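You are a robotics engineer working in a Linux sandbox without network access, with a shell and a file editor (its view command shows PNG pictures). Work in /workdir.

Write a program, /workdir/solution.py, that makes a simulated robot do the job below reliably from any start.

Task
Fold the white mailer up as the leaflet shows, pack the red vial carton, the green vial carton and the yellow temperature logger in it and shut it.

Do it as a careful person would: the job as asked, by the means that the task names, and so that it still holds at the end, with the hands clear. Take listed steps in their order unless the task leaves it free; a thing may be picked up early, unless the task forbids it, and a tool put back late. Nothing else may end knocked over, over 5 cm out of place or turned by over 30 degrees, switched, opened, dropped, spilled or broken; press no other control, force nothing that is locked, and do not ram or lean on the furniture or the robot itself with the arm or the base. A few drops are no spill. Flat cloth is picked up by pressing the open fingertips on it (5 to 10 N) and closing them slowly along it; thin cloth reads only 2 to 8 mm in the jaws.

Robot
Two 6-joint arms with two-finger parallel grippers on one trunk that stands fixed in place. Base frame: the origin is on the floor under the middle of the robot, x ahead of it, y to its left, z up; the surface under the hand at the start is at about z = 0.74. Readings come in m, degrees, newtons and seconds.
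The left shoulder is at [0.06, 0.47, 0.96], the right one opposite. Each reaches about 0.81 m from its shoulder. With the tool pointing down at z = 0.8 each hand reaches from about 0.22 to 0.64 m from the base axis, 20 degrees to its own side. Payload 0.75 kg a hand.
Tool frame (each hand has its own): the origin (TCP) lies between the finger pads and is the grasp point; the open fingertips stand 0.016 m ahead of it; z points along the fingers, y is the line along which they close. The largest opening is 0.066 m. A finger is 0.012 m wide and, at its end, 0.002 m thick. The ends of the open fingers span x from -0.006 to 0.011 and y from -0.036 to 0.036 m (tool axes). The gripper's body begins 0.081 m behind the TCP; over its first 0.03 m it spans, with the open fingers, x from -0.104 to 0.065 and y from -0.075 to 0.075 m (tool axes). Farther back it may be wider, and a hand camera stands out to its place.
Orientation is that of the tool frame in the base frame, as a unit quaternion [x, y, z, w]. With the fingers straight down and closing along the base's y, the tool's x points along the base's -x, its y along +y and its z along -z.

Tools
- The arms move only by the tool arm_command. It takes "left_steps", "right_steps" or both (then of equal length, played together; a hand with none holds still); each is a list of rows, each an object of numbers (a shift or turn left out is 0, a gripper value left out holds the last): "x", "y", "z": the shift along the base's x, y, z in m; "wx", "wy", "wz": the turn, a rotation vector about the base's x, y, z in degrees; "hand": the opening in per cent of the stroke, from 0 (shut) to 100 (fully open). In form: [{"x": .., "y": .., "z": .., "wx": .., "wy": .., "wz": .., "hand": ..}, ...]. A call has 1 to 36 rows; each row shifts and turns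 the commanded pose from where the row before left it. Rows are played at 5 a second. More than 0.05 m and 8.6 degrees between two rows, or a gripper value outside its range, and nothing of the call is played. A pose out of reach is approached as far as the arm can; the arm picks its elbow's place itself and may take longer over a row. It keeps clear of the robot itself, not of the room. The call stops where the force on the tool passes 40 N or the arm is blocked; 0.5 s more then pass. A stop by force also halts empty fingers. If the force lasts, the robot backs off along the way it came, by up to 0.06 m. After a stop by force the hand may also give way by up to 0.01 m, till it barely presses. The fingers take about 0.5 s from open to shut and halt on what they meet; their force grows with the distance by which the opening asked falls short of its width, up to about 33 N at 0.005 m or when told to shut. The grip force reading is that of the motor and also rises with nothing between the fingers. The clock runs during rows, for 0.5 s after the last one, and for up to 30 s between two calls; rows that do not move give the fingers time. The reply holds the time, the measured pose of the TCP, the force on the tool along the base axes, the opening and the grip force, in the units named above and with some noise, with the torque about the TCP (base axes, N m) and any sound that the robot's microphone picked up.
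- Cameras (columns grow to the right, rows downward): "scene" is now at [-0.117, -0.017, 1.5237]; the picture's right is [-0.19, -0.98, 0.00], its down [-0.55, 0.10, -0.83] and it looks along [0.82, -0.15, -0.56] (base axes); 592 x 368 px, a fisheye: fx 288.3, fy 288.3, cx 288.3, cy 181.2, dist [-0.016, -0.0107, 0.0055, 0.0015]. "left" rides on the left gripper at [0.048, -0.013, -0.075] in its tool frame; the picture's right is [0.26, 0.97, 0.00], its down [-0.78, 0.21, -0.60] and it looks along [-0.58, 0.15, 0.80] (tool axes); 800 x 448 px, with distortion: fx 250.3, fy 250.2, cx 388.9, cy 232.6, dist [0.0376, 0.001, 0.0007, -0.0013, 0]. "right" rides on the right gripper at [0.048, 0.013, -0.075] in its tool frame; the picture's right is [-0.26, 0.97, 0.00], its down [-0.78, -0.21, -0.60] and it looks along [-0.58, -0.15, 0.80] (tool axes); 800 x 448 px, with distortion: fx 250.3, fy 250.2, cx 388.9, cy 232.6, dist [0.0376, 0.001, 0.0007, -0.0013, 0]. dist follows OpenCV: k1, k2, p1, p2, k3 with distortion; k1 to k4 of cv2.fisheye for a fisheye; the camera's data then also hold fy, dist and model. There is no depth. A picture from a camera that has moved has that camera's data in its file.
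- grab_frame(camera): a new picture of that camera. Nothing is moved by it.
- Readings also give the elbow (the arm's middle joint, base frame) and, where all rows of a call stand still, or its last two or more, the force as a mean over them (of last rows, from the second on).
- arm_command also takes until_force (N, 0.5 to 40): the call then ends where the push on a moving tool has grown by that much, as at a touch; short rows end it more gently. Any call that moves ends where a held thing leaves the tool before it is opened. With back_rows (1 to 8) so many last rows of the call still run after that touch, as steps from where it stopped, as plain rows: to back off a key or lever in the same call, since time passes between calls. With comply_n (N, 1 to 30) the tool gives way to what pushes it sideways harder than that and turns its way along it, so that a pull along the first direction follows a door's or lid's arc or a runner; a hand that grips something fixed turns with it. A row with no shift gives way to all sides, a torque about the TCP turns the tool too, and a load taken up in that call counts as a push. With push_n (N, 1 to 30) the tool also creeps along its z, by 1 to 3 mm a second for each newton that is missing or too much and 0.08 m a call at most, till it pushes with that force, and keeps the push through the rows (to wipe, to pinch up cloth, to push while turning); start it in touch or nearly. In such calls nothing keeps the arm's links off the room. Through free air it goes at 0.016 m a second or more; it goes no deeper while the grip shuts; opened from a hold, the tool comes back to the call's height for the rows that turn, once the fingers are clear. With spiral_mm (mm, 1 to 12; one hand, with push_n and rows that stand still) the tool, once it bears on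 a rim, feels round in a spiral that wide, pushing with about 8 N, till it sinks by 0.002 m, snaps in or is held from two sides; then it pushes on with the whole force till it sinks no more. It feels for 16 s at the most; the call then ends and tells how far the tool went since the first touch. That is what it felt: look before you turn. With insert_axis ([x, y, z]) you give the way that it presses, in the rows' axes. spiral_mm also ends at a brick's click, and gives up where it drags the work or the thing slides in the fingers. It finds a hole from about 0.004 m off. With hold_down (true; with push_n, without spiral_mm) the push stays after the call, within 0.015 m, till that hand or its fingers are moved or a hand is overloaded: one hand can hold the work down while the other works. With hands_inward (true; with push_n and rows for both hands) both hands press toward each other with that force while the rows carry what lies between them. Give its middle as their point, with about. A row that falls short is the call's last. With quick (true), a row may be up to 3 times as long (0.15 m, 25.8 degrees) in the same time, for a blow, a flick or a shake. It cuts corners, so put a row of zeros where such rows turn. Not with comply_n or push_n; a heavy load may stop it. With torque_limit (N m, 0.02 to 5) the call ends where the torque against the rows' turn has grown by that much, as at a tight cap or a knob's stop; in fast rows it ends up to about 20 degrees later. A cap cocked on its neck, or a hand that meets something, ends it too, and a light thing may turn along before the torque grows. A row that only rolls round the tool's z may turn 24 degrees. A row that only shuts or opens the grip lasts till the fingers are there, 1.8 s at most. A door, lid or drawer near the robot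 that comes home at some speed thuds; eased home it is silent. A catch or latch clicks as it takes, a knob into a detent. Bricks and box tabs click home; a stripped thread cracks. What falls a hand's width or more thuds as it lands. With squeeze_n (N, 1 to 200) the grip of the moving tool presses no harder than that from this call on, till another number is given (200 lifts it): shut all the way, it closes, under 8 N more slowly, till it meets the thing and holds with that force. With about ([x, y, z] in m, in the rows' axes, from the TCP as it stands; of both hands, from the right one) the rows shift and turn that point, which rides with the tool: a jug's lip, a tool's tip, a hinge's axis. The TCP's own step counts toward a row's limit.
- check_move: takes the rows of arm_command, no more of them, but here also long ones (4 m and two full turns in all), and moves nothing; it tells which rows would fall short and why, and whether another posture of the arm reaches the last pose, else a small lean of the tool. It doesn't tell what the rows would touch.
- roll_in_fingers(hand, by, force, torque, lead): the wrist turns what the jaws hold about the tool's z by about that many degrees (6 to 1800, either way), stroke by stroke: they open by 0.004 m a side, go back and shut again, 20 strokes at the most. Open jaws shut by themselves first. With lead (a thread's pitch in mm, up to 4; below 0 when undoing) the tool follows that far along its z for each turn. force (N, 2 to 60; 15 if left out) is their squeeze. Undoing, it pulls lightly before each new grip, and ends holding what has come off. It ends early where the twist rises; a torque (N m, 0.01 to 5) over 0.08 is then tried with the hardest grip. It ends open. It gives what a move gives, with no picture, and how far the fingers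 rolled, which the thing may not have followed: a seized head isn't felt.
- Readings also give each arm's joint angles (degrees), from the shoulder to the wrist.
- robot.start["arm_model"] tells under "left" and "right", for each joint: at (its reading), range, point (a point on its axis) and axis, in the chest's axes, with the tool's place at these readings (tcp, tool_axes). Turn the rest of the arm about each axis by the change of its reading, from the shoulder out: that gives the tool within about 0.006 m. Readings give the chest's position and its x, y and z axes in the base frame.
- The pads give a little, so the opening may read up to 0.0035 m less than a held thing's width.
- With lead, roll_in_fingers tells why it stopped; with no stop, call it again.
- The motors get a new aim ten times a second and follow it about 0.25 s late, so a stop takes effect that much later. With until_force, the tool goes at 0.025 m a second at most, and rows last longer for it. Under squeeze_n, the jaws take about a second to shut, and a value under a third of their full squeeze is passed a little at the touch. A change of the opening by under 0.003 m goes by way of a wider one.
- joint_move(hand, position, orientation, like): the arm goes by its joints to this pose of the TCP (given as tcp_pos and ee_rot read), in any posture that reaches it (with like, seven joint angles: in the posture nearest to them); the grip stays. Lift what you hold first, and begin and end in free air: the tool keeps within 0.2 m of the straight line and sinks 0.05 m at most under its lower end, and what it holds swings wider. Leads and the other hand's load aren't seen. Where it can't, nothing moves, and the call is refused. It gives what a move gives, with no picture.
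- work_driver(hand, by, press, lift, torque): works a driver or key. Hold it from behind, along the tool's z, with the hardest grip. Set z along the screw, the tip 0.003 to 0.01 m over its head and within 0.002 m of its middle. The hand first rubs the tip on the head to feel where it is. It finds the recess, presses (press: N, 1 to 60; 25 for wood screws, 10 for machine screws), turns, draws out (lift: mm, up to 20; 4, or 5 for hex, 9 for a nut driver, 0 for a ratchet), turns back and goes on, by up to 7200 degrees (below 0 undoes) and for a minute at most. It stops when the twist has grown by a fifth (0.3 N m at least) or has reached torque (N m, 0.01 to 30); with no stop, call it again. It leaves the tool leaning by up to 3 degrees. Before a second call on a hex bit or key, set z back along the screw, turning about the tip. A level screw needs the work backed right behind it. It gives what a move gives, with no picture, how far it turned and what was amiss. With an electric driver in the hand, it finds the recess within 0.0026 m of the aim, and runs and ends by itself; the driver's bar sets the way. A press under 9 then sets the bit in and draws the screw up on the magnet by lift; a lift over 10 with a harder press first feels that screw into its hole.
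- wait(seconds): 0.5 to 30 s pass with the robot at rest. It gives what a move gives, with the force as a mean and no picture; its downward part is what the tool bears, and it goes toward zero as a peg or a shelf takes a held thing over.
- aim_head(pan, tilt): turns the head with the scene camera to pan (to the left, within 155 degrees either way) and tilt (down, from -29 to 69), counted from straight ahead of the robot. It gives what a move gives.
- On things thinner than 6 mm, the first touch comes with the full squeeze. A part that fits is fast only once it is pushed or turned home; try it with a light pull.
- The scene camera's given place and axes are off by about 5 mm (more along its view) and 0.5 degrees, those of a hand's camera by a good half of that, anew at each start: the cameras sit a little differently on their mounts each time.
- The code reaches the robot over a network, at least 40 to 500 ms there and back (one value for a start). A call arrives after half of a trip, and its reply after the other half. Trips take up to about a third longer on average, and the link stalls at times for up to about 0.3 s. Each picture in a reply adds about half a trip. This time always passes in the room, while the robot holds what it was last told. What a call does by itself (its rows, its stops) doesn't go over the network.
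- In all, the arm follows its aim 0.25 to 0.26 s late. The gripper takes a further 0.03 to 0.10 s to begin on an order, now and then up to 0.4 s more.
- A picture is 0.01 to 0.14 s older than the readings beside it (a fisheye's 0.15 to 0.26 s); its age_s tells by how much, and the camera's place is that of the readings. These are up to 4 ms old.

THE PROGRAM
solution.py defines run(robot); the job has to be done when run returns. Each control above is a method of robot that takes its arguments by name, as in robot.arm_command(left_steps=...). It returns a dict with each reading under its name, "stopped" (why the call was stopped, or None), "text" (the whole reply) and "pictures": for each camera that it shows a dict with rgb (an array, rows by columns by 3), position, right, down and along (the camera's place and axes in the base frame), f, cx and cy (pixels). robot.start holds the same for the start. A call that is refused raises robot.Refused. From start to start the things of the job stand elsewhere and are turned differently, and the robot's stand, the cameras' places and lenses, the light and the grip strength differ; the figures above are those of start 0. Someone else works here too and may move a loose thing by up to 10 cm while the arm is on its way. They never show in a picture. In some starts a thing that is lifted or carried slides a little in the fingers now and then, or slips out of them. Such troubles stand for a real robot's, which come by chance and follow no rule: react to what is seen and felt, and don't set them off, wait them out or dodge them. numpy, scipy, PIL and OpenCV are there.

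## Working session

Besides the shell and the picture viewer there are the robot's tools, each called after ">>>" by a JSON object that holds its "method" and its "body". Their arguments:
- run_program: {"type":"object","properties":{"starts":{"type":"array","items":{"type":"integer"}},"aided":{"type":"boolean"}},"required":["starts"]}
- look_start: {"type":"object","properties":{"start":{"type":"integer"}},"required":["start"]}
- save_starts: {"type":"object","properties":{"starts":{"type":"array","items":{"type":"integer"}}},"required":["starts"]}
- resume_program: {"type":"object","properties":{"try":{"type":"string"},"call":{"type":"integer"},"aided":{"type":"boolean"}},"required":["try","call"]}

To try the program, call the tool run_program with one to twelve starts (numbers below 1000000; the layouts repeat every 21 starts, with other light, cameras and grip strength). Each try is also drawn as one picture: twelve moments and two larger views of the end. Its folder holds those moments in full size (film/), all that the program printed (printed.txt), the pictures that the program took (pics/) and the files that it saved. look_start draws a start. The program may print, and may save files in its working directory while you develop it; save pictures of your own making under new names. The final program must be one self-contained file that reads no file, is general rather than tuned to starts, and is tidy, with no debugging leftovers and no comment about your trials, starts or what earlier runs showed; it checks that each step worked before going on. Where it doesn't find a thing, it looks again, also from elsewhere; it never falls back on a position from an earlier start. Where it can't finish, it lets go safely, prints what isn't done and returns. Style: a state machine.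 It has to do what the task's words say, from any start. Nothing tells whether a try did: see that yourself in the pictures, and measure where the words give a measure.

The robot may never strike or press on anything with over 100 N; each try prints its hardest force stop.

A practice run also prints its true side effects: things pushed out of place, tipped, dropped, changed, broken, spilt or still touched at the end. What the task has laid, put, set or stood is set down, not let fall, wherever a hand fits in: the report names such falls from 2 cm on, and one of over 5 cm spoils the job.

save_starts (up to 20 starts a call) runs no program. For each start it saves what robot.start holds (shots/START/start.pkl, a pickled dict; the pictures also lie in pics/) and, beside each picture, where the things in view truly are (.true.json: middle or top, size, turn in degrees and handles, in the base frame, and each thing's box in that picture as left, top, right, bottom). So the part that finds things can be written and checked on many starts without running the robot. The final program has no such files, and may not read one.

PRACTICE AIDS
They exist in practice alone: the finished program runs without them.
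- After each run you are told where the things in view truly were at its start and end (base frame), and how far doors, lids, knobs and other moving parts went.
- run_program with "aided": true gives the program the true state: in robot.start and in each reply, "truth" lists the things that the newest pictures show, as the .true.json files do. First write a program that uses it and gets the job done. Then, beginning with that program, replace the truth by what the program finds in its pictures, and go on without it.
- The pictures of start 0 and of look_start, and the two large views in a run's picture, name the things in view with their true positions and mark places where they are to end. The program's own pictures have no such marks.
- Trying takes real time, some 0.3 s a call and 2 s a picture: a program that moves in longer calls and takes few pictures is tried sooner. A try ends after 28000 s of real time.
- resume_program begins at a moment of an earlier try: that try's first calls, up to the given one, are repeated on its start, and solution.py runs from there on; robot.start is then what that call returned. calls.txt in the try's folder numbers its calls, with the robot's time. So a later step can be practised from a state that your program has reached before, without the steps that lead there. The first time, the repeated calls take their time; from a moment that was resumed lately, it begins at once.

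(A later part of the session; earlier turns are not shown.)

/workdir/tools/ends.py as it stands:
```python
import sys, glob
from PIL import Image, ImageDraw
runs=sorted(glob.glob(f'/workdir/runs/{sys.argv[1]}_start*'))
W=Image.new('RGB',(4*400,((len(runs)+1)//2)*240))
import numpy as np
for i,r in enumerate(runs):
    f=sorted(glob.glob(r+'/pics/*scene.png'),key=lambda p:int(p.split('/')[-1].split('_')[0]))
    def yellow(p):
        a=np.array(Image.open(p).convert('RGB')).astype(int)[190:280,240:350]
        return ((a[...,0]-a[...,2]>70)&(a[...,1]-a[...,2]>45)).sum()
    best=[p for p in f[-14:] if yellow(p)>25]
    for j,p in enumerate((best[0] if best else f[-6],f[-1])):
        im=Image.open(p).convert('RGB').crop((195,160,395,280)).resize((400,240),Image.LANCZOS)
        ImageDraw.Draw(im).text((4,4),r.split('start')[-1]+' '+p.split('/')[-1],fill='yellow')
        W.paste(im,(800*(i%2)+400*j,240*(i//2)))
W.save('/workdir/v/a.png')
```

>>> {"method": "run_program", "body": {"starts": [182,183,184,185,186,187,188,189,190,191,192,193]}}

```text
start 182: the program ran to its end; ended at 1331 s after 878 calls; force stops 0; side effects: none; picture: runs/135_start182/film.png
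truly, at the start (base frame, m): white mailer middle [0.231, -0.055, 0.741], turned -93.0 degrees; red vial carton middle [0.315, 0.301, 0.756], turned -111.0 degrees; white mailer inside top [0.235, -0.056, 0.743], turned -93.0 degrees; green vial carton middle [0.424, 0.254, 0.756], turned -67.0 degrees; yellow temperature logger middle [0.279, -0.465, 0.749], turned -76.0 degrees; white mailer right back ear middle [0.308, -0.174, 0.741], turned to 0.0 degrees (shut 90.0, open 0.0); white mailer left inner wall middle [0.242, 0.138, 0.741], turned to 0.0 degrees (shut 90.0, open 0.0); white mailer left back ear middle [0.321, 0.053, 0.741], turned to 0.0 degrees (shut 90.0, open 0.0); white mailer back wall middle [0.316, -0.06, 0.741], turned to -0.0 degrees (shut 90.0, open 0.0); white mailer right lid wing middle [0.394, -0.17, 0.741], turned to 0.0 degrees (shut 90.0, open 0.0); white mailer left lid wing middle [0.406, 0.04, 0.741], turned to 0.0 degrees (shut 90.0, open 0.0); white mailer right outer wall middle [0.224, -0.18, 0.741], turned to -0.0 degrees (shut 90.0, open 0.0); white mailer left wall top middle [0.24, 0.104, 0.741], turned to 0.0 degrees (shut 90.0, open 0.0); white mailer lid middle [0.4, -0.065, 0.741], turned to -0.0 degrees (shut 90.0, open 0.0); white mailer right wall top middle [0.222, -0.215, 0.741], turned to 0.0 degrees (shut 90.0, open 0.0); white mailer left outer wall middle [0.238, 0.069, 0.741], turned to -0.0 degrees (shut 90.0, open 0.0)
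truly, at the end (base frame, m): white mailer left wall top middle [0.368, 0.074, 0.804], turned to 93.1 degrees (shut 90.0, open 0.0); white mailer left outer wall middle [0.368, 0.077, 0.773], turned to 89.6 degrees (shut 90.0, open 0.0); white mailer left lid wing middle [0.369, 0.066, 0.779], turned to 90.6 degrees (shut 90.0, open 0.0); white mailer left inner wall middle [0.367, 0.07, 0.773], turned to 86.2 degrees (shut 90.0, open 0.0); white mailer right wall top middle [0.361, -0.106, 0.805], turned to 89.4 degrees (shut 90.0, open 0.0); white mailer right outer wall middle [0.361, -0.109, 0.773], turned to 89.6 degrees (shut 90.0, open 0.0); white mailer right inner wall middle [0.361, -0.102, 0.774], turned to 89.9 degrees (shut 90.0, open 0.0); white mailer right lid wing middle [0.363, -0.098, 0.779], turned to 90.3 degrees (shut 90.0, open 0.0); white mailer lid middle [0.365, -0.016, 0.802], turned to 91.5 degrees (shut 90.0, open 0.0); white mailer front wall middle [0.31, -0.014, 0.773], turned to 88.7 degrees (shut 90.0, open 0.0); white mailer back wall middle [0.418, -0.018, 0.773], turned to 91.1 degrees (shut 90.0, open 0.0); leaflet middle [0.716, -0.143, 0.873], turned -90.0 degrees
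truly, parts that move: white mailer right back ear turns from 90 (shut) to 0 (open) degrees: 0 at the start, -75.6 to 172 on the way, 89.5 at the end; white mailer left inner wall turns from 90 (shut) to 0 (open) degrees: 0 at the start, -0.1 to 109.8 on the way, 86.2 at the end; white mailer left back ear turns from 90 (shut) to 0 (open) degrees: 0 at the start, -75.6 to 172 on the way, 89.5 at the end; white mailer back wall turns from 90 (shut) to 0 (open) degrees: -0 at the start, -0.1 to 162 on the way, 91.1 at the end; white mailer right lid wing turns from 90 (shut) to 0 (open) degrees: 0 at the start, -5.5 to 172 on the way, 90.3 at the end; white mailer left lid wing turns from 90 (shut) to 0 (open) degrees: 0 at the start, -13 to 172 on the way, 90.6 at the end; white mailer right outer wall turns from 90 (shut) to 0 (open) degrees: -0 at the start, -3.5 to 90.4 on the way, 89.6 at the end; white mailer left wall top turns from 90 (shut) to 0 (open) degrees: 0 at the start, -0.1 to 98.1 on the way, 93.1 at the end
right wing: the tuck panel stands at 44 degrees

start 183: the program ran to its end; ended at 1129 s after 861 calls; force stops 0; side effects: none; picture: runs/135_start183/film.png
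truly, at the start (base frame, m): white mailer middle [0.288, 0.046, 0.741], turned -80.0 degrees; red vial carton middle [0.399, 0.263, 0.756], turned -54.0 degrees; white mailer inside top [0.292, 0.047, 0.743], turned -80.0 degrees; green vial carton middle [0.567, 0.224, 0.756], turned -52.0 degrees; yellow temperature logger middle [0.337, -0.411, 0.749], turned -123.0 degrees; white mailer left lid wing middle [0.437, 0.179, 0.741], turned to 0.0 degrees (shut 90.0, open 0.0); white mailer left back ear middle [0.351, 0.172, 0.741], turned to 0.0 degrees (shut 90.0, open 0.0); white mailer left wall top middle [0.26, 0.203, 0.741], turned to 0.0 degrees (shut 90.0, open 0.0); white mailer left inner wall middle [0.254, 0.237, 0.741], turned to 0.0 degrees (shut 90.0, open 0.0); white mailer left outer wall middle [0.266, 0.169, 0.741], turned to -0.0 degrees (shut 90.0, open 0.0); white mailer lid middle [0.455, 0.075, 0.741], turned to -0.0 degrees (shut 90.0, open 0.0); white mailer back wall middle [0.372, 0.061, 0.741], turned to -0.0 degrees (shut 90.0, open 0.0); white mailer right outer wall middle [0.309, -0.077, 0.741], turned to -0.0 degrees (shut 90.0, open 0.0); white mailer right wall top middle [0.315, -0.112, 0.741], turned to 0.0 degrees (shut 90.0, open 0.0); white mailer right front ear middle [0.224, -0.081, 0.741], turned to -0.0 degrees (shut 90.0, open 0.0); white mailer tuck flap middle [0.534, 0.089, 0.741], turned to -0.0 degrees (shut 90.0, open 0.0)
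truly, at the end (base frame, m): white mailer left wall top middle [0.358, 0.085, 0.804], turned to 93.1 degrees (shut 90.0, open 0.0); white mailer left outer wall middle [0.358, 0.088, 0.773], turned to 89.6 degrees (shut 90.0, open 0.0); white mailer left lid wing middle [0.361, 0.077, 0.779], turned to 89.8 degrees (shut 90.0, open 0.0); white mailer right wall top middle [0.348, -0.095, 0.805], turned to 80.3 degrees (shut 90.0, open 0.0); white mailer left inner wall middle [0.358, 0.081, 0.773], turned to 86.2 degrees (shut 90.0, open 0.0); white mailer right outer wall middle [0.348, -0.098, 0.773], turned to 89.6 degrees (shut 90.0, open 0.0); white mailer right inner wall middle [0.349, -0.091, 0.775], turned to 98.9 degrees (shut 90.0, open 0.0); white mailer lid middle [0.356, -0.005, 0.802], turned to 93.4 degrees (shut 90.0, open 0.0); white mailer front wall middle [0.3, -0.002, 0.773], turned to 91.1 degrees (shut 90.0, open 0.0); white mailer back wall middle [0.408, -0.008, 0.773], turned to 89.1 degrees (shut 90.0, open 0.0)
truly, parts that move: white mailer left lid wing turns from 90 (shut) to 0 (open) degrees: 0 at the start, -9.4 to 172 on the way, 89.8 at the end; white mailer left back ear turns from 90 (shut) to 0 (open) degrees: 0 at the start, -73 to 172 on the way, 89.5 at the end; white mailer left wall top turns from 90 (shut) to 0 (open) degrees: 0 at the start, -0.1 to 98.1 on the way, 93.1 at the end; white mailer left inner wall turns from 90 (shut) to 0 (open) degrees: 0 at the start, -0.1 to 109.9 on the way, 86.2 at the end; white mailer left outer wall turns from 90 (shut) to 0 (open) degrees: -0 at the start, -0.1 to 90.4 on the way, 89.6 at the end; white mailer lid turns from 90 (shut) to 0 (open) degrees: -0 at the start, -89.3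 to 93.5 on the way, 93.4 at the end; white mailer back wall turns from 90 (shut) to 0 (open) degrees: -0 at the start, -0 to 161.6 on the way, 89.1 at the end; white mailer right outer wall turns from 90 (shut) to 0 (open) degrees: -0 at the start, -1.5 to 90.4 on the way, 89.6 at the end

start 184: the program ran to its end; ended at 1075 s after 856 calls; force stops 0; side effects: none; picture: runs/135_start184/film.png
truly, at the start (base frame, m): white mailer middle [0.321, -0.103, 0.741], turned -108.0 degrees; red vial carton middle [0.245, 0.258, 0.756], turned -95.0 degrees; white mailer inside top [0.325, -0.104, 0.743], turned -108.0 degrees; green vial carton middle [0.493, 0.272, 0.756], turned -64.0 degrees; yellow temperature logger middle [0.253, -0.377, 0.749], turned -103.0 degrees; white mailer right back ear middle [0.367, -0.237, 0.741], turned to 0.0 degrees (shut 90.0, open 0.0); white mailer right outer wall middle [0.283, -0.222, 0.741], turned to -0.0 degrees (shut 90.0, open 0.0); white mailer back wall middle [0.403, -0.129, 0.741], turned to -0.0 degrees (shut 90.0, open 0.0); white mailer right lid wing middle [0.451, -0.255, 0.741], turned to 0.0 degrees (shut 90.0, open 0.0); white mailer right wall top middle [0.273, -0.255, 0.741], turned to 0.0 degrees (shut 90.0, open 0.0); white mailer right inner wall middle [0.262, -0.288, 0.741], turned to 0.0 degrees (shut 90.0, open 0.0); white mailer lid middle [0.483, -0.154, 0.741], turned to -0.0 degrees (shut 90.0, open 0.0); white mailer left inner wall middle [0.38, 0.082, 0.741], turned to 0.0 degrees (shut 90.0, open 0.0); white mailer right front ear middle [0.206, -0.186, 0.741], turned to -0.0 degrees (shut 90.0, open 0.0); white mailer left wall top middle [0.37, 0.05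, 0.741], turned to 0.0 degrees (shut 90.0, open 0.0); white mailer left front ear middle [0.276, 0.031, 0.741], turned to -0.0 degrees (shut 90.0, open 0.0)
truly, at the end (base frame, m): white mailer left wall top middle [0.365, 0.075, 0.804], turned to 91.1 degrees (shut 90.0, open 0.0); white mailer left outer wall middle [0.365, 0.078, 0.773], turned to 89.6 degrees (shut 90.0, open 0.0); white mailer right wall top middle [0.363, -0.106, 0.805], turned to 85.8 degrees (shut 90.0, open 0.0); white mailer left lid wing middle [0.366, 0.067, 0.779], turned to 89.3 degrees (shut 90.0, open 0.0); white mailer left inner wall middle [0.365, 0.071, 0.773], turned to 88.2 degrees (shut 90.0, open 0.0); white mailer right outer wall middle [0.363, -0.109, 0.773], turned to 89.6 degrees (shut 90.0, open 0.0); white mailer right inner wall middle [0.363, -0.102, 0.774], turned to 93.5 degrees (shut 90.0, open 0.0); white mailer right lid wing middle [0.364, -0.098, 0.779], turned to 89.3 degrees (shut 90.0, open 0.0); white mailer lid middle [0.364, -0.015, 0.802], turned to 91.3 degrees (shut 90.0, open 0.0); white mailer front wall middle [0.309, -0.015, 0.773], turned to 89.1 degrees (shut 90.0, open 0.0); white mailer back wall middle [0.417, -0.016, 0.773], turned to 91.2 degrees (shut 90.0, open 0.0); leaflet middle [0.733, -0.141, 0.873], turned -93.0 degrees
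truly, parts that move: white mailer right back ear turns from 90 (shut) to 0 (open) degrees: 0 at the start, -76.9 to 172 on the way, 89.5 at the end; white mailer right outer wall turns from 90 (shut) to 0 (open) degrees: -0 at the start, -3 to 90.3 on the way, 89.6 at the end; white mailer back wall turns from 90 (shut) to 0 (open) degrees: -0 at the start, -0.1 to 162.7 on the way, 91.2 at the end; white mailer right lid wing turns from 90 (shut) to 0 (open) degrees: 0 at the start, -5.6 to 172 on the way, 89.3 at the end; white mailer right wall top turns from 90 (shut) to 0 (open) degrees: 0 at the start, -0.2 to 98.2 on the way, 85.8 at the end; white mailer right inner wall turns from 90 (shut) to 0 (open) degrees: 0 at the start, 0 to 109.5 on the way, 93.5 at the end; white mailer lid turns from 90 (shut) to 0 (open) degrees: -0 at the start, -94.2 to 91.3 on the way, 91.3 at the end; white mailer left inner wall turns from 90 (shut) to 0 (open) degrees: 0 at the start, -0.1 to 109.9 on the way, 88.2 at the end

start 185: the program ran to its end; ended at 1225 s after 880 calls; force stops 0; side effects: none; picture: runs/135_start185/film.png
truly, at the start (base frame, m): white mailer middle [0.295, -0.045, 0.741], turned -114.0 degrees; red vial carton middle [0.297, 0.248, 0.756], turned -98.0 degrees; white mailer inside top [0.298, -0.047, 0.743], turned -114.0 degrees; green vial carton middle [0.38, 0.285, 0.756], turned -124.0 degrees; yellow temperature logger middle [0.306, -0.326, 0.749], turned -63.0 degrees; white mailer left inner wall middle [0.372, 0.133, 0.741], turned to 0.0 degrees (shut 90.0, open 0.0); white mailer left wall top middle [0.358, 0.101, 0.741], turned to 0.0 degrees (shut 90.0, open 0.0); white mailer left outer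 wall middle [0.344, 0.069, 0.741], turned to -0.0 degrees (shut 90.0, open 0.0); white mailer left front ear middle [0.263, 0.093, 0.741], turned to -0.0 degrees (shut 90.0, open 0.0); white mailer right outer wall middle [0.245, -0.16, 0.741], turned to -0.0 degrees (shut 90.0, open 0.0); white mailer left back ear middle [0.417, 0.026, 0.741], turned to 0.0 degrees (shut 90.0, open 0.0); white mailer front wall middle [0.216, -0.011, 0.741], turned to 0.0 degrees (shut 90.0, open 0.0); white mailer back wall middle [0.373, -0.079, 0.741], turned to -0.0 degrees (shut 90.0, open 0.0); white mailer right front ear middle [0.172, -0.116, 0.741], turned to -0.0 degrees (shut 90.0, open 0.0); white mailer right back ear middle [0.326, -0.183, 0.741], turned to 0.0 degrees (shut 90.0, open 0.0); white mailer right wall top middle [0.231, -0.192, 0.741], turned to 0.0 degrees (shut 90.0, open 0.0)
truly, at the end (base frame, m): white mailer left wall top middle [0.368, 0.073, 0.804], turned to 93.6 degrees (shut 90.0, open 0.0); white mailer left outer wall middle [0.368, 0.076, 0.773], turned to 89.6 degrees (shut 90.0, open 0.0); white mailer right wall top middle [0.363, -0.107, 0.805], turned to 85.9 degrees (shut 90.0, open 0.0); white mailer left lid wing middle [0.371, 0.064, 0.779], turned to 90.6 degrees (shut 90.0, open 0.0); white mailer left inner wall middle [0.368, 0.069, 0.773], turned to 85.7 degrees (shut 90.0, open 0.0); white mailer right outer wall middle [0.363, -0.111, 0.773], turned to 89.6 degrees (shut 90.0, open 0.0); white mailer right inner wall middle [0.364, -0.104, 0.774], turned to 93.5 degrees (shut 90.0, open 0.0); white mailer lid middle [0.368, -0.017, 0.802], turned to 93.3 degrees (shut 90.0, open 0.0); white mailer front wall middle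 [0.312, -0.016, 0.773], turned to 89.9 degrees (shut 90.0, open 0.0); white mailer back wall middle [0.42, -0.019, 0.773], turned to 89.3 degrees (shut 90.0, open 0.0)
truly, parts that move: white mailer left inner wall turns from 90 (shut) to 0 (open) degrees: 0 at the start, -0.1 to 109.7 on the way, 85.7 at the end; white mailer left wall top turns from 90 (shut) to 0 (open) degrees: 0 at the start, -0.1 to 98.1 on the way, 93.6 at the end; white mailer left outer wall turns from 90 (shut) to 0 (open) degrees: -0 at the start, -0.1 to 90.4 on the way, 89.6 at the end; white mailer left front ear turns from 90 (shut) to 0 (open) degrees: -0 at the start, -77.7 to 172 on the way, 89.5 at the end; white mailer right outer wall turns from 90 (shut) to 0 (open) degrees: -0 at the start, -2.2 to 90.3 on the way, 89.6 at the end; white mailer left back ear turns from 90 (shut) to 0 (open) degrees: 0 at the start, -75.8 to 172 on the way, 89.5 at the end; white mailer front wall turns from 90 (shut) to 0 (open) degrees: 0 at the start, 0 to 163 on the way, 89.9 at the end; white mailer back wall turns from 90 (shut) to 0 (open) degrees: -0 at the start, -0.1 to 162.2 on the way, 89.3 at the end
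back wall: stopped in row 7 (right hand): the held thing left the tool

start 186: the program ran to its end; ended at 1219 s after 883 calls; force stops 0; side effects: none; picture: runs/135_start186/film.png
truly, at the start (base frame, m): white mailer middle [0.273, -0.002, 0.741], turned -81.0 degrees; red vial carton middle [0.236, 0.288, 0.756], turned -62.0 degrees; white mailer inside top [0.277, -0.001, 0.743], turned -81.0 degrees; green vial carton middle [0.353, 0.308, 0.756], turned -100.0 degrees; yellow temperature logger middle [0.265, -0.378, 0.749], turned -57.0 degrees; white mailer right back ear middle [0.374, -0.101, 0.741], turned to 0.0 degrees (shut 90.0, open 0.0); white mailer right outer wall middle [0.292, -0.125, 0.741], turned to -0.0 degrees (shut 90.0, open 0.0); white mailer right wall top middle [0.298, -0.16, 0.741], turned to 0.0 degrees (shut 90.0, open 0.0); white mailer right inner wall middle [0.303, -0.194, 0.741], turned to 0.0 degrees (shut 90.0, open 0.0); white mailer right lid wing middle [0.457, -0.079, 0.741], turned to 0.0 degrees (shut 90.0, open 0.0); white mailer back wall middle [0.357, 0.012, 0.741], turned to -0.0 degrees (shut 90.0, open 0.0); white mailer right front ear middle [0.207, -0.127, 0.741], turned to -0.0 degrees (shut 90.0, open 0.0); white mailer lid middle [0.44, 0.025, 0.741], turned to -0.0 degrees (shut 90.0, open 0.0); white mailer front wall middle [0.188, -0.015, 0.741], turned to 0.0 degrees (shut 90.0, open 0.0); white mailer left back ear middle [0.338, 0.124, 0.741], turned to 0.0 degrees (shut 90.0, open 0.0); white mailer tuck flap middle [0.519, 0.038, 0.741], turned to -0.0 degrees (shut 90.0, open 0.0)
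truly, at the end (base frame, m): white mailer left wall top middle [0.371, 0.077, 0.804], turned to 93.4 degrees (shut 90.0, open 0.0); white mailer right wall top middle [0.365, -0.103, 0.805], turned to 80.8 degrees (shut 90.0, open 0.0); white mailer left outer wall middle [0.371, 0.08, 0.773], turned to 89.6 degrees (shut 90.0, open 0.0); white mailer left lid wing middle [0.374, 0.069, 0.779], turned to 89.7 degrees (shut 90.0, open 0.0); white mailer left inner wall middle [0.371, 0.073, 0.773], turned to 85.9 degrees (shut 90.0, open 0.0); white mailer right outer wall middle [0.365, -0.107, 0.773], turned to 89.6 degrees (shut 90.0, open 0.0); white mailer right inner wall middle [0.365, -0.099, 0.775], turned to 98.5 degrees (shut 90.0, open 0.0); white mailer lid middle [0.37, -0.013, 0.802], turned to 93.4 degrees (shut 90.0, open 0.0); white mailer front wall middle [0.314, -0.011, 0.773], turned to 90.1 degrees (shut 90.0, open 0.0); white mailer back wall middle [0.422, -0.015, 0.773], turned to 89.1 degrees (shut 90.0, open 0.0)
truly, parts that move: white mailer right back ear turns from 90 (shut) to 0 (open) degrees: 0 at the start, -77.3 to 172 on the way, 89.5 at the end; white mailer right outer wall turns from 90 (shut) to 0 (open) degrees: -0 at the start, -4.2 to 90.5 on the way, 89.6 at the end; white mailer right wall top turns from 90 (shut) to 0 (open) degrees: 0 at the start, -0.3 to 98 on the way, 80.8 at the end; white mailer right inner wall turns from 90 (shut) to 0 (open) degrees: 0 at the start, 0 to 109.9 on the way, 98.5 at the end; white mailer right lid wing turns from 90 (shut) to 0 (open) degrees: 0 at the start, -5.8 to 172 on the way, 90.6 at the end; white mailer back wall turns from 90 (shut) to 0 (open) degrees: -0 at the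 start, -0.1 to 162.6 on the way, 89.1 at the end; white mailer right front ear turns from 90 (shut) to 0 (open) degrees: -0 at the start, -75.8 to 172 on the way, 89.5 at the end; white mailer lid turns from 90 (shut) to 0 (open) degrees: -0 at the start, -89.7 to 93.5 on the way, 93.4 at the end

start 187: the program ran to its end; ended at 1165 s after 902 calls; force stops 0; side effects: none; picture: runs/135_start187/film.png
truly, at the start (base frame, m): white mailer middle [0.335, -0.015, 0.741], turned -64.0 degrees; red vial carton middle [0.356, 0.294, 0.756], turned -100.0 degrees; white mailer inside top [0.339, -0.013, 0.743], turned -64.0 degrees; green vial carton middle [0.424, 0.247, 0.756], turned -62.0 degrees; yellow temperature logger middle [0.423, -0.41, 0.749], turned -58.0 degrees; white mailer left back ear middle [0.362, 0.124, 0.741], turned to 0.0 degrees (shut 90.0, open 0.0); white mailer left lid wing middle [0.442, 0.154, 0.741], turned to 0.0 degrees (shut 90.0, open 0.0); white mailer left inner wall middle [0.251, 0.16, 0.741], turned to 0.0 degrees (shut 90.0, open 0.0); white mailer left wall top middle [0.266, 0.129, 0.741], turned to 0.0 degrees (shut 90.0, open 0.0); white mailer left outer wall middle [0.281, 0.098, 0.741], turned to -0.0 degrees (shut 90.0, open 0.0); white mailer right front ear middle [0.308, -0.154, 0.741], turned to -0.0 degrees (shut 90.0, open 0.0); white mailer right outer wall middle [0.389, -0.127, 0.741], turned to -0.0 degrees (shut 90.0, open 0.0); white mailer back wall middle [0.412, 0.022, 0.741], turned to -0.0 degrees (shut 90.0, open 0.0); white mailer lid middle [0.488, 0.059, 0.741], turned to -0.0 degrees (shut 90.0, open 0.0); white mailer right wall top middle [0.404, -0.159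, 0.741], turned to 0.0 degrees (shut 90.0, open 0.0); white mailer front wall middle [0.258, -0.052, 0.741], turned to 0.0 degrees (shut 90.0, open 0.0)
truly, at the end (base frame, m): white mailer left wall top middle [0.372, 0.085, 0.804], turned to 93.4 degrees (shut 90.0, open 0.0); white mailer left outer wall middle [0.373, 0.088, 0.773], turned to 89.6 degrees (shut 90.0, open 0.0); white mailer left lid wing middle [0.373, 0.077, 0.779], turned to 89.6 degrees (shut 90.0, open 0.0); white mailer left inner wall middle [0.372, 0.081, 0.773], turned to 85.9 degrees (shut 90.0, open 0.0); white mailer right wall top middle [0.363, -0.095, 0.805], turned to 86.4 degrees (shut 90.0, open 0.0); white mailer right outer wall middle [0.363, -0.099, 0.773], turned to 89.6 degrees (shut 90.0, open 0.0); white mailer right inner wall middle [0.364, -0.092, 0.774], turned to 92.9 degrees (shut 90.0, open 0.0); white mailer right lid wing middle [0.365, -0.086, 0.779], turned to 91.8 degrees (shut 90.0, open 0.0); white mailer lid middle [0.369, -0.005, 0.802], turned to 91.7 degrees (shut 90.0, open 0.0); white mailer front wall middle [0.314, -0.003, 0.773], turned to 89.5 degrees (shut 90.0, open 0.0); white mailer back wall middle [0.421, -0.008, 0.773], turned to 90.9 degrees (shut 90.0, open 0.0)
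truly, parts that move: white mailer left back ear turns from 90 (shut) to 0 (open) degrees: 0 at the start, -77 to 172 on the way, 89.5 at the end; white mailer left lid wing turns from 90 (shut) to 0 (open) degrees: 0 at the start, -7.7 to 172 on the way, 89.6 at the end; white mailer left inner wall turns from 90 (shut) to 0 (open) degrees: 0 at the start, -0.1 to 109.2 on the way, 85.9 at the end; white mailer left wall top turns from 90 (shut) to 0 (open) degrees: 0 at the start, -0.1 to 97.7 on the way, 93.4 at the end; white mailer left outer wall turns from 90 (shut) to 0 (open) degrees: -0 at the start, -0.1 to 90.4 on the way, 89.6 at the end; white mailer right front ear turns from 90 (shut) to 0 (open) degrees: -0 at the start, -77.7 to 172 on the way, 89.5 at the end; white mailer right outer wall turns from 90 (shut) to 0 (open) degrees: -0 at the start, -2.1 to 90.4 on the way, 89.6 at the end; white mailer back wall turns from 90 (shut) to 0 (open) degrees: -0 at the start, -0 to 162.6 on the way, 90.9 at the end
logger: stopped in row 9 (right hand): the held thing left the tool

start 188: the program ran to its end; ended at 1311 s after 879 calls; force stops 1, the hardest at 40 N; side effects: none; picture: runs/135_start188/film.png
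truly, at the start (base frame, m): white mailer middle [0.279, -0.088, 0.741], turned -56.0 degrees; red vial carton middle [0.24, 0.24, 0.756], turned -61.0 degrees; white mailer inside top [0.282, -0.086, 0.743], turned -56.0 degrees; green vial carton middle [0.397, 0.252, 0.756], turned -93.0 degrees; yellow temperature logger middle [0.439, -0.444, 0.749], turned -76.0 degrees; white mailer left lid wing middle [0.36, 0.094, 0.741], turned to 0.0 degrees (shut 90.0, open 0.0); white mailer left back ear middle [0.285, 0.053, 0.741], turned to 0.0 degrees (shut 90.0, open 0.0); white mailer right inner wall middle [0.388, -0.249, 0.741], turned to 0.0 degrees (shut 90.0, open 0.0); white mailer right wall top middle [0.368, -0.221, 0.741], turned to 0.0 degrees (shut 90.0, open 0.0); white mailer lid middle [0.419, 0.007, 0.741], turned to -0.0 degrees (shut 90.0, open 0.0); white mailer right outer wall middle [0.349, -0.192, 0.741], turned to -0.0 degrees (shut 90.0, open 0.0); white mailer left outer wall middle [0.209, 0.015, 0.741], turned to -0.0 degrees (shut 90.0, open 0.0); white mailer back wall middle [0.35, -0.04, 0.741], turned to -0.0 degrees (shut 90.0, open 0.0); white mailer tuck flap middle [0.486, 0.052, 0.741], turned to -0.0 degrees (shut 90.0, open 0.0); white mailer right front ear middle [0.273, -0.229, 0.741], turned to -0.0 degrees (shut 90.0, open 0.0); white mailer right back ear middle [0.412, -0.135, 0.741], turned to 0.0 degrees (shut 90.0, open 0.0)
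truly, at the end (base frame, m): white mailer left wall top middle [0.369, 0.08, 0.804], turned to 93.7 degrees (shut 90.0, open 0.0); white mailer left outer wall middle [0.369, 0.083, 0.773], turned to 89.6 degrees (shut 90.0, open 0.0); white mailer right wall top middle [0.364, -0.101, 0.805], turned to 82.3 degrees (shut 90.0, open 0.0); white mailer left lid wing middle [0.37, 0.071, 0.779], turned to 90.5 degrees (shut 90.0, open 0.0); white mailer left inner wall middle [0.369, 0.076, 0.773], turned to 85.6 degrees (shut 90.0, open 0.0); white mailer right outer wall middle [0.363, -0.104, 0.773], turned to 89.6 degrees (shut 90.0, open 0.0); white mailer right inner wall middle [0.364, -0.097, 0.774], turned to 97.0 degrees (shut 90.0, open 0.0); white mailer lid middle [0.366, -0.01, 0.802], turned to 91.3 degrees (shut 90.0, open 0.0); white mailer front wall middle [0.312, -0.009, 0.773], turned to 89.2 degrees (shut 90.0, open 0.0); white mailer back wall middle [0.419, -0.012, 0.773], turned to 91.2 degrees (shut 90.0, open 0.0)
truly, parts that move: white mailer left lid wing turns from 90 (shut) to 0 (open) degrees: 0 at the start, -11.5 to 172 on the way, 90.5 at the end; white mailer left back ear turns from 90 (shut) to 0 (open) degrees: 0 at the start, -77.6 to 172 on the way, 89.5 at the end; white mailer right inner wall turns from 90 (shut) to 0 (open) degrees: 0 at the start, 0 to 110 on the way, 97 at the end; white mailer right wall top turns from 90 (shut) to 0 (open) degrees: 0 at the start, -0.2 to 98 on the way, 82.3 at the end; white mailer lid turns from 90 (shut) to 0 (open) degrees: -0 at the start, -87.6 to 91.4 on the way, 91.3 at the end; white mailer right outer wall turns from 90 (shut) to 0 (open) degrees: -0 at the start, -2.9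 to 90.4 on the way, 89.6 at the end; white mailer left outer wall turns from 90 (shut) to 0 (open) degrees: -0 at the start, -0.1 to 90.3 on the way, 89.6 at the end; white mailer back wall turns from 90 (shut) to 0 (open) degrees: -0 at the start, -0 to 162.8 on the way, 91.2 at the end
back wall: stopped in row 3 (right hand): the force on the tool passed its limit at 40 N

start 189: the program ran to its end; ended at 1114 s after 846 calls; force stops 0; side effects: none; picture: runs/135_start189/film.png
truly, at the start (base frame, m): white mailer middle [0.323, -0.028, 0.741], turned -106.0 degrees; red vial carton middle [0.319, 0.277, 0.756], turned -115.0 degrees; white mailer inside top [0.327, -0.029, 0.743], turned -106.0 degrees; green vial carton middle [0.436, 0.258, 0.756], turned -93.0 degrees; yellow temperature logger middle [0.35, -0.436, 0.749], turned -130.0 degrees; white mailer left inner wall middle [0.377, 0.159, 0.741], turned to 0.0 degrees (shut 90.0, open 0.0); white mailer left wall top middle [0.367, 0.126, 0.741], turned to 0.0 degrees (shut 90.0, open 0.0); white mailer left outer wall middle [0.358, 0.092, 0.741], turned to -0.0 degrees (shut 90.0, open 0.0); white mailer left front ear middle [0.274, 0.105, 0.741], turned to -0.0 degrees (shut 90.0, open 0.0); white mailer left back ear middle [0.435, 0.058, 0.741], turned to 0.0 degrees (shut 90.0, open 0.0); white mailer right outer wall middle [0.288, -0.148, 0.741], turned to -0.0 degrees (shut 90.0, open 0.0); white mailer left lid wing middle [0.515, 0.026, 0.741], turned to 0.0 degrees (shut 90.0, open 0.0); white mailer right front ear middle [0.21, -0.113, 0.741], turned to -0.0 degrees (shut 90.0, open 0.0); white mailer right wall top middle [0.278, -0.181, 0.741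], turned to 0.0 degrees (shut 90.0, open 0.0); white mailer front wall middle [0.241, -0.004, 0.741], turned to 0.0 degrees (shut 90.0, open 0.0); white mailer right back ear middle [0.372, -0.16, 0.741], turned to 0.0 degrees (shut 90.0, open 0.0)
truly, at the end (base frame, m): white mailer left wall top middle [0.367, 0.075, 0.804], turned to 93.6 degrees (shut 90.0, open 0.0); white mailer right wall top middle [0.362, -0.105, 0.805], turned to 82.3 degrees (shut 90.0, open 0.0); white mailer left outer wall middle [0.367, 0.078, 0.773], turned to 89.6 degrees (shut 90.0, open 0.0); white mailer left lid wing middle [0.369, 0.066, 0.779], turned to 91.8 degrees (shut 90.0, open 0.0); white mailer left inner wall middle [0.367, 0.071, 0.773], turned to 85.7 degrees (shut 90.0, open 0.0); white mailer right outer wall middle [0.362, -0.109, 0.773], turned to 89.6 degrees (shut 90.0, open 0.0); white mailer right inner wall middle [0.362, -0.102, 0.774], turned to 97.0 degrees (shut 90.0, open 0.0); white mailer right lid wing middle [0.364, -0.097, 0.779], turned to 92.0 degrees (shut 90.0, open 0.0); white mailer lid middle [0.365, -0.015, 0.802], turned to 92.0 degrees (shut 90.0, open 0.0); white mailer front wall middle [0.31, -0.014, 0.773], turned to 89.8 degrees (shut 90.0, open 0.0); white mailer back wall middle [0.418, -0.017, 0.773], turned to 90.5 degrees (shut 90.0, open 0.0); leaflet middle [0.715, -0.106, 0.873], turned -88.0 degrees
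truly, parts that move: white mailer left inner wall turns from 90 (shut) to 0 (open) degrees: 0 at the start, -0.1 to 109.4 on the way, 85.7 at the end; white mailer left wall top turns from 90 (shut) to 0 (open) degrees: 0 at the start, -0.1 to 98 on the way, 93.6 at the end; white mailer left outer wall turns from 90 (shut) to 0 (open) degrees: -0 at the start, -0.1 to 90.3 on the way, 89.6 at the end; white mailer left front ear turns from 90 (shut) to 0 (open) degrees: -0 at the start, -78 to 172 on the way, 89.5 at the end; white mailer left back ear turns from 90 (shut) to 0 (open) degrees: 0 at the start, -76.2 to 172 on the way, 89.5 at the end; white mailer right outer wall turns from 90 (shut) to 0 (open) degrees: -0 at the start, -3.2 to 90.4 on the way, 89.6 at the end; white mailer left lid wing turns from 90 (shut) to 0 (open) degrees: 0 at the start, -15.7 to 172 on the way, 91.8 at the end; white mailer right front ear turns from 90 (shut) to 0 (open) degrees: -0 at the start, -78 to 172 on the way, 89.5 at the end

start 190: the program ran to its end; ended at 1104 s after 824 calls; force stops 0; side effects: none; picture: runs/135_start190/film.png
truly, at the start (base frame, m): white mailer middle [0.314, -0.061, 0.741], turned -99.0 degrees; red vial carton middle [0.312, 0.287, 0.756], turned -81.0 degrees; white mailer inside top [0.318, -0.062, 0.743], turned -99.0 degrees; green vial carton middle [0.515, 0.235, 0.756], turned -79.0 degrees; yellow temperature logger middle [0.285, -0.377, 0.749], turned -92.0 degrees; white mailer right outer wall middle [0.294, -0.184, 0.741], turned to -0.0 degrees (shut 90.0, open 0.0); white mailer left inner wall middle [0.345, 0.131, 0.741], turned to 0.0 degrees (shut 90.0, open 0.0); white mailer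 left wall top middle [0.34, 0.097, 0.741], turned to 0.0 degrees (shut 90.0, open 0.0); white mailer right wall top middle [0.288, -0.219, 0.741], turned to 0.0 degrees (shut 90.0, open 0.0); white mailer right back ear middle [0.379, -0.187, 0.741], turned to 0.0 degrees (shut 90.0, open 0.0); white mailer left outer wall middle [0.334, 0.062, 0.741], turned to -0.0 degrees (shut 90.0, open 0.0); white mailer right inner wall middle [0.283, -0.253, 0.741], turned to 0.0 degrees (shut 90.0, open 0.0); white mailer right front ear middle [0.213, -0.16, 0.741], turned to -0.0 degrees (shut 90.0, open 0.0); white mailer left front ear middle [0.249, 0.065, 0.741], turned to -0.0 degrees (shut 90.0, open 0.0); white mailer back wall middle [0.399, -0.075, 0.741], turned to -0.0 degrees (shut 90.0, open 0.0); white mailer left back ear middle [0.415, 0.038, 0.741], turned to 0.0 degrees (shut 90.0, open 0.0)
truly, at the end (base frame, m): white mailer left wall top middle [0.369, 0.077, 0.804], turned to 93.9 degrees (shut 90.0, open 0.0); white mailer left outer wall middle [0.369, 0.08, 0.773], turned to 89.6 degrees (shut 90.0, open 0.0); white mailer right wall top middle [0.363, -0.104, 0.805], turned to 82.4 degrees (shut 90.0, open 0.0); white mailer left lid wing middle [0.37, 0.068, 0.779], turned to 90.1 degrees (shut 90.0, open 0.0); white mailer left inner wall middle [0.369, 0.073, 0.773], turned to 85.4 degrees (shut 90.0, open 0.0); white mailer right outer wall middle [0.363, -0.107, 0.773], turned to 89.6 degrees (shut 90.0, open 0.0); white mailer right inner wall middle [0.364, -0.1, 0.774], turned to 96.9 degrees (shut 90.0, open 0.0); white mailer lid middle [0.367, -0.014, 0.802], turned to 91.8 degrees (shut 90.0, open 0.0); white mailer front wall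 middle [0.312, -0.012, 0.773], turned to 89.6 degrees (shut 90.0, open 0.0); white mailer back wall middle [0.42, -0.015, 0.773], turned to 90.8 degrees (shut 90.0, open 0.0)
truly, parts that move: white mailer right outer wall turns from 90 (shut) to 0 (open) degrees: -0 at the start, -3.3 to 90.4 on the way, 89.6 at the end; white mailer left inner wall turns from 90 (shut) to 0 (open) degrees: 0 at the start, -0.1 to 108.6 on the way, 85.4 at the end; white mailer left wall top turns from 90 (shut) to 0 (open) degrees: 0 at the start, -0.1 to 98.1 on the way, 93.9 at the end; white mailer right wall top turns from 90 (shut) to 0 (open) degrees: 0 at the start, -0.2 to 98.1 on the way, 82.4 at the end; white mailer right back ear turns from 90 (shut) to 0 (open) degrees: 0 at the start, -76.3 to 172 on the way, 89.5 at the end; white mailer left outer wall turns from 90 (shut) to 0 (open) degrees: -0 at the start, -0.1 to 90.4 on the way, 89.6 at the end; white mailer right inner wall turns from 90 (shut) to 0 (open) degrees: 0 at the start, 0 to 110.9 on the way, 96.9 at the end; white mailer right front ear turns from 90 (shut) to 0 (open) degrees: -0 at the start, -78.2 to 172 on the way, 89.5 at the end

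start 191: the program ran to its end; ended at 1123 s after 850 calls; force stops 0; side effects: none; picture: runs/135_start191/film.png
truly, at the start (base frame, m): white mailer middle [0.325, -0.025, 0.741], turned -123.0 degrees; red vial carton middle [0.332, 0.299, 0.756], turned -112.0 degrees; white mailer inside top [0.328, -0.027, 0.743], turned -123.0 degrees; green vial carton middle [0.528, 0.233, 0.756], turned -91.0 degrees; yellow temperature logger middle [0.394, -0.39, 0.749], turned -57.0 degrees; white mailer right back ear middle [0.334, -0.166, 0.741], turned to 0.0 degrees (shut 90.0, open 0.0); white mailer back wall middle [0.397, -0.072, 0.741], turned to -0.0 degrees (shut 90.0, open 0.0); white mailer right outer wall middle [0.257, -0.13, 0.741], turned to -0.0 degrees (shut 90.0, open 0.0); white mailer right wall top middle [0.238, -0.159, 0.741], turned to 0.0 degrees (shut 90.0, open 0.0); white mailer left front ear middle [0.316, 0.116, 0.741], turned to -0.0 degrees (shut 90.0, open 0.0); white mailer right lid wing middle [0.41, -0.206, 0.741], turned to 0.0 degrees (shut 90.0, open 0.0); white mailer lid middle [0.467, -0.117, 0.741], turned to -0.0 degrees (shut 90.0, open 0.0); white mailer right inner wall middle [0.219, -0.188, 0.741], turned to 0.0 degrees (shut 90.0, open 0.0); white mailer left outer wall middle [0.393, 0.08, 0.741], turned to -0.0 degrees (shut 90.0, open 0.0); white mailer left wall top middle [0.412, 0.109, 0.741], turned to 0.0 degrees (shut 90.0, open 0.0); white mailer left inner wall middle [0.43, 0.138, 0.741], turned to 0.0 degrees (shut 90.0, open 0.0)
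truly, at the end (base frame, m): white mailer left wall top middle [0.36, 0.084, 0.804], turned to 93.8 degrees (shut 90.0, open 0.0); white mailer left outer wall middle [0.36, 0.088, 0.773], turned to 89.6 degrees (shut 90.0, open 0.0); white mailer right wall top middle [0.361, -0.096, 0.805], turned to 85.0 degrees (shut 90.0, open 0.0); white mailer left lid wing middle [0.362, 0.076, 0.779], turned to 89.8 degrees (shut 90.0, open 0.0); white mailer left inner wall middle [0.36, 0.081, 0.773], turned to 85.5 degrees (shut 90.0, open 0.0); white mailer right outer wall middle [0.361, -0.099, 0.773], turned to 89.6 degrees (shut 90.0, open 0.0); white mailer right inner wall middle [0.361, -0.092, 0.774], turned to 94.3 degrees (shut 90.0, open 0.0); white mailer lid middle [0.362, -0.006, 0.802], turned to 92.6 degrees (shut 90.0, open 0.0); white mailer back wall middle [0.414, -0.006, 0.773], turned to 89.9 degrees (shut 90.0, open 0.0); white mailer tuck flap middle [0.31, -0.006, 0.772], turned to 86.8 degrees (shut 90.0, open 0.0); white mailer front wall middle [0.306, -0.006, 0.773], turned to 88.8 degrees (shut 90.0, open 0.0)
truly, parts that move: white mailer right back ear turns from 90 (shut) to 0 (open) degrees: 0 at the start, -75.5 to 172 on the way, 89.5 at the end; white mailer back wall turns from 90 (shut) to 0 (open) degrees: -0 at the start, -0 to 162.2 on the way, 89.9 at the end; white mailer right outer wall turns from 90 (shut) to 0 (open) degrees: -0 at the start, -3.2 to 90.4 on the way, 89.6 at the end; white mailer right wall top turns from 90 (shut) to 0 (open) degrees: 0 at the start, 0 to 98.9 on the way, 85 at the end; white mailer left front ear turns from 90 (shut) to 0 (open) degrees: -0 at the start, -77.9 to 172 on the way,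 89.5 at the end; white mailer right lid wing turns from 90 (shut) to 0 (open) degrees: 0 at the start, -7.8 to 172 on the way, 89.3 at the end; white mailer lid turns from 90 (shut) to 0 (open) degrees: -0 at the start, -89.5 to 92.7 on the way, 92.6 at the end; white mailer right inner wall turns from 90 (shut) to 0 (open) degrees: 0 at the start, 0 to 109.1 on the way, 94.3 at the end

start 192: the program ran to its end; ended at 1330 s after 888 calls; force stops 0; side effects: none; picture: runs/135_start192/film.png
truly, at the start (base frame, m): white mailer middle [0.262, 0.038, 0.741], turned -75.0 degrees; red vial carton middle [0.341, 0.275, 0.756], turned -66.0 degrees; white mailer inside top [0.266, 0.039, 0.743], turned -75.0 degrees; green vial carton middle [0.426, 0.287, 0.756], turned -53.0 degrees; yellow temperature logger middle [0.354, -0.345, 0.749], turned -96.0 degrees; white mailer right wall top middle [0.302, -0.117, 0.741], turned to 0.0 degrees (shut 90.0, open 0.0); white mailer right outer wall middle [0.293, -0.083, 0.741], turned to -0.0 degrees (shut 90.0, open 0.0); white mailer right back ear middle [0.372, -0.051, 0.741], turned to 0.0 degrees (shut 90.0, open 0.0); white mailer right inner wall middle [0.31, -0.15, 0.741], turned to 0.0 degrees (shut 90.0, open 0.0); white mailer right front ear middle [0.209, -0.093, 0.741], turned to -0.0 degrees (shut 90.0, open 0.0); white mailer right lid wing middle [0.452, -0.021, 0.741], turned to 0.0 degrees (shut 90.0, open 0.0); white mailer back wall middle [0.345, 0.059, 0.741], turned to -0.0 degrees (shut 90.0, open 0.0); white mailer lid middle [0.426, 0.08, 0.741], turned to -0.0 degrees (shut 90.0, open 0.0); white mailer left back ear middle [0.315, 0.169, 0.741], turned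 to 0.0 degrees (shut 90.0, open 0.0); white mailer left outer wall middle [0.231, 0.159, 0.741], turned to -0.0 degrees (shut 90.0, open 0.0); white mailer left lid wing middle [0.4, 0.182, 0.741], turned to 0.0 degrees (shut 90.0, open 0.0)
truly, at the end (base frame, m): white mailer left wall top middle [0.367, 0.069, 0.804], turned to 93.1 degrees (shut 90.0, open 0.0); white mailer right wall top middle [0.362, -0.111, 0.805], turned to 87.7 degrees (shut 90.0, open 0.0); white mailer left outer wall middle [0.367, 0.072, 0.773], turned to 89.6 degrees (shut 90.0, open 0.0); white mailer left lid wing middle [0.368, 0.061, 0.779], turned to 90.6 degrees (shut 90.0, open 0.0); white mailer left inner wall middle [0.367, 0.065, 0.773], turned to 86.2 degrees (shut 90.0, open 0.0); white mailer right outer wall middle [0.362, -0.115, 0.773], turned to 89.6 degrees (shut 90.0, open 0.0); white mailer right inner wall middle [0.362, -0.108, 0.774], turned to 91.6 degrees (shut 90.0, open 0.0); white mailer right lid wing middle [0.364, -0.103, 0.779], turned to 90.5 degrees (shut 90.0, open 0.0); white mailer lid middle [0.365, -0.021, 0.802], turned to 91.9 degrees (shut 90.0, open 0.0); white mailer front wall middle [0.309, -0.02, 0.773], turned to 87.8 degrees (shut 90.0, open 0.0); white mailer back wall middle [0.418, -0.023, 0.773], turned to 90.6 degrees (shut 90.0, open 0.0)
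truly, parts that move: white mailer right wall top turns from 90 (shut) to 0 (open) degrees: 0 at the start, -0.2 to 98.8 on the way, 87.7 at the end; white mailer right outer wall turns from 90 (shut) to 0 (open) degrees: -0 at the start, -2.5 to 90.3 on the way, 89.6 at the end; white mailer right back ear turns from 90 (shut) to 0 (open) degrees: 0 at the start, -75.3 to 172 on the way, 89.5 at the end; white mailer right inner wall turns from 90 (shut) to 0 (open) degrees: 0 at the start, 0 to 109.6 on the way, 91.6 at the end; white mailer right front ear turns from 90 (shut) to 0 (open) degrees: -0 at the start, -77.4 to 172 on the way, 89.5 at the end; white mailer right lid wing turns from 90 (shut) to 0 (open) degrees: 0 at the start, -8.2 to 172 on the way, 90.5 at the end; white mailer back wall turns from 90 (shut) to 0 (open) degrees: -0 at the start, -0.1 to 162 on the way, 90.6 at the end; white mailer lid turns from 90 (shut) to 0 (open) degrees: -0 at the start, -97.8 to 91.9 on the way, 91.9 at the end
green carton: the green vial carton is not held properly

start 193: the program ran to its end; ended at 1113 s after 857 calls; force stops 0; side effects: none; picture: runs/135_start193/film.png
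truly, at the start (base frame, m): white mailer middle [0.333, -0.034, 0.741], turned -121.0 degrees; red vial carton middle [0.332, 0.261, 0.756], turned -115.0 degrees; white mailer inside top [0.336, -0.036, 0.743], turned -121.0 degrees; green vial carton middle [0.44, 0.279, 0.756], turned -54.0 degrees; yellow temperature logger middle [0.31, -0.356, 0.749], turned -87.0 degrees; white mailer left inner wall middle [0.432, 0.133, 0.741], turned to 0.0 degrees (shut 90.0, open 0.0); white mailer left wall top middle [0.415, 0.103, 0.741], turned to 0.0 degrees (shut 90.0, open 0.0); white mailer left outer wall middle [0.397, 0.073, 0.741], turned to -0.0 degrees (shut 90.0, open 0.0); white mailer left front ear middle [0.319, 0.107, 0.741], turned to -0.0 degrees (shut 90.0, open 0.0); white mailer right back ear middle [0.347, -0.175, 0.741], turned to 0.0 degrees (shut 90.0, open 0.0); white mailer right outer wall middle [0.269, -0.141, 0.741], turned to -0.0 degrees (shut 90.0, open 0.0); white mailer left back ear middle [0.463, 0.021, 0.741], turned to 0.0 degrees (shut 90.0, open 0.0); white mailer right wall top middle [0.251, -0.171, 0.741], turned to 0.0 degrees (shut 90.0, open 0.0); white mailer back wall middle [0.407, -0.078, 0.741], turned to -0.0 degrees (shut 90.0, open 0.0); white mailer right inner wall middle [0.234, -0.201, 0.741], turned to 0.0 degrees (shut 90.0, open 0.0); white mailer right lid wing middle [0.425, -0.211, 0.741], turned to 0.0 degrees (shut 90.0, open 0.0)
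truly, at the end (base frame, m): white mailer left wall top middle [0.364, 0.068, 0.804], turned to 93.5 degrees (shut 90.0, open 0.0); white mailer right wall top middle [0.361, -0.113, 0.805], turned to 80.3 degrees (shut 90.0, open 0.0); white mailer left outer wall middle [0.364, 0.071, 0.773], turned to 89.6 degrees (shut 90.0, open 0.0); white mailer left inner wall middle [0.364, 0.064, 0.773], turned to 85.8 degrees (shut 90.0, open 0.0); white mailer left lid wing middle [0.366, 0.059, 0.779], turned to 91.7 degrees (shut 90.0, open 0.0); white mailer right outer wall middle [0.361, -0.116, 0.773], turned to 89.6 degrees (shut 90.0, open 0.0); white mailer right inner wall middle [0.361, -0.109, 0.775], turned to 99.0 degrees (shut 90.0, open 0.0); white mailer lid middle [0.364, -0.022, 0.802], turned to 92.9 degrees (shut 90.0, open 0.0); white mailer front wall middle [0.308, -0.022, 0.773], turned to 89.4 degrees (shut 90.0, open 0.0); white mailer back wall middle [0.417, -0.023, 0.773], turned to 89.6 degrees (shut 90.0, open 0.0)
truly, parts that move: white mailer left inner wall turns from 90 (shut) to 0 (open) degrees: 0 at the start, -0.1 to 111 on the way, 85.8 at the end; white mailer left wall top turns from 90 (shut) to 0 (open) degrees: 0 at the start, -0.1 to 98.1 on the way, 93.5 at the end; white mailer left outer wall turns from 90 (shut) to 0 (open) degrees: -0 at the start, -0.1 to 90.3 on the way, 89.6 at the end; white mailer left front ear turns from 90 (shut) to 0 (open) degrees: -0 at the start, -78.4 to 172 on the way, 89.5 at the end; white mailer right back ear turns from 90 (shut) to 0 (open) degrees: 0 at the start, -73.8 to 172 on the way, 89.5 at the end; white mailer right outer wall turns from 90 (shut) to 0 (open) degrees: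 -0 at the start, -3.4 to 90.3 on the way, 89.6 at the end; white mailer left back ear turns from 90 (shut) to 0 (open) degrees: 0 at the start, -73.8 to 172 on the way, 89.5 at the end; white mailer right wall top turns from 90 (shut) to 0 (open) degrees: 0 at the start, -0.3 to 98.1 on the way, 80.3 at the end
back wall: the yellow temperature logger is not held properly
```

```bash
cd /workdir; python3 tools/ends.py 135; cmp solution.py old/final_c.py && cmp solution.py runs/135_start182/solution.py && echo same
```

```text
same
```

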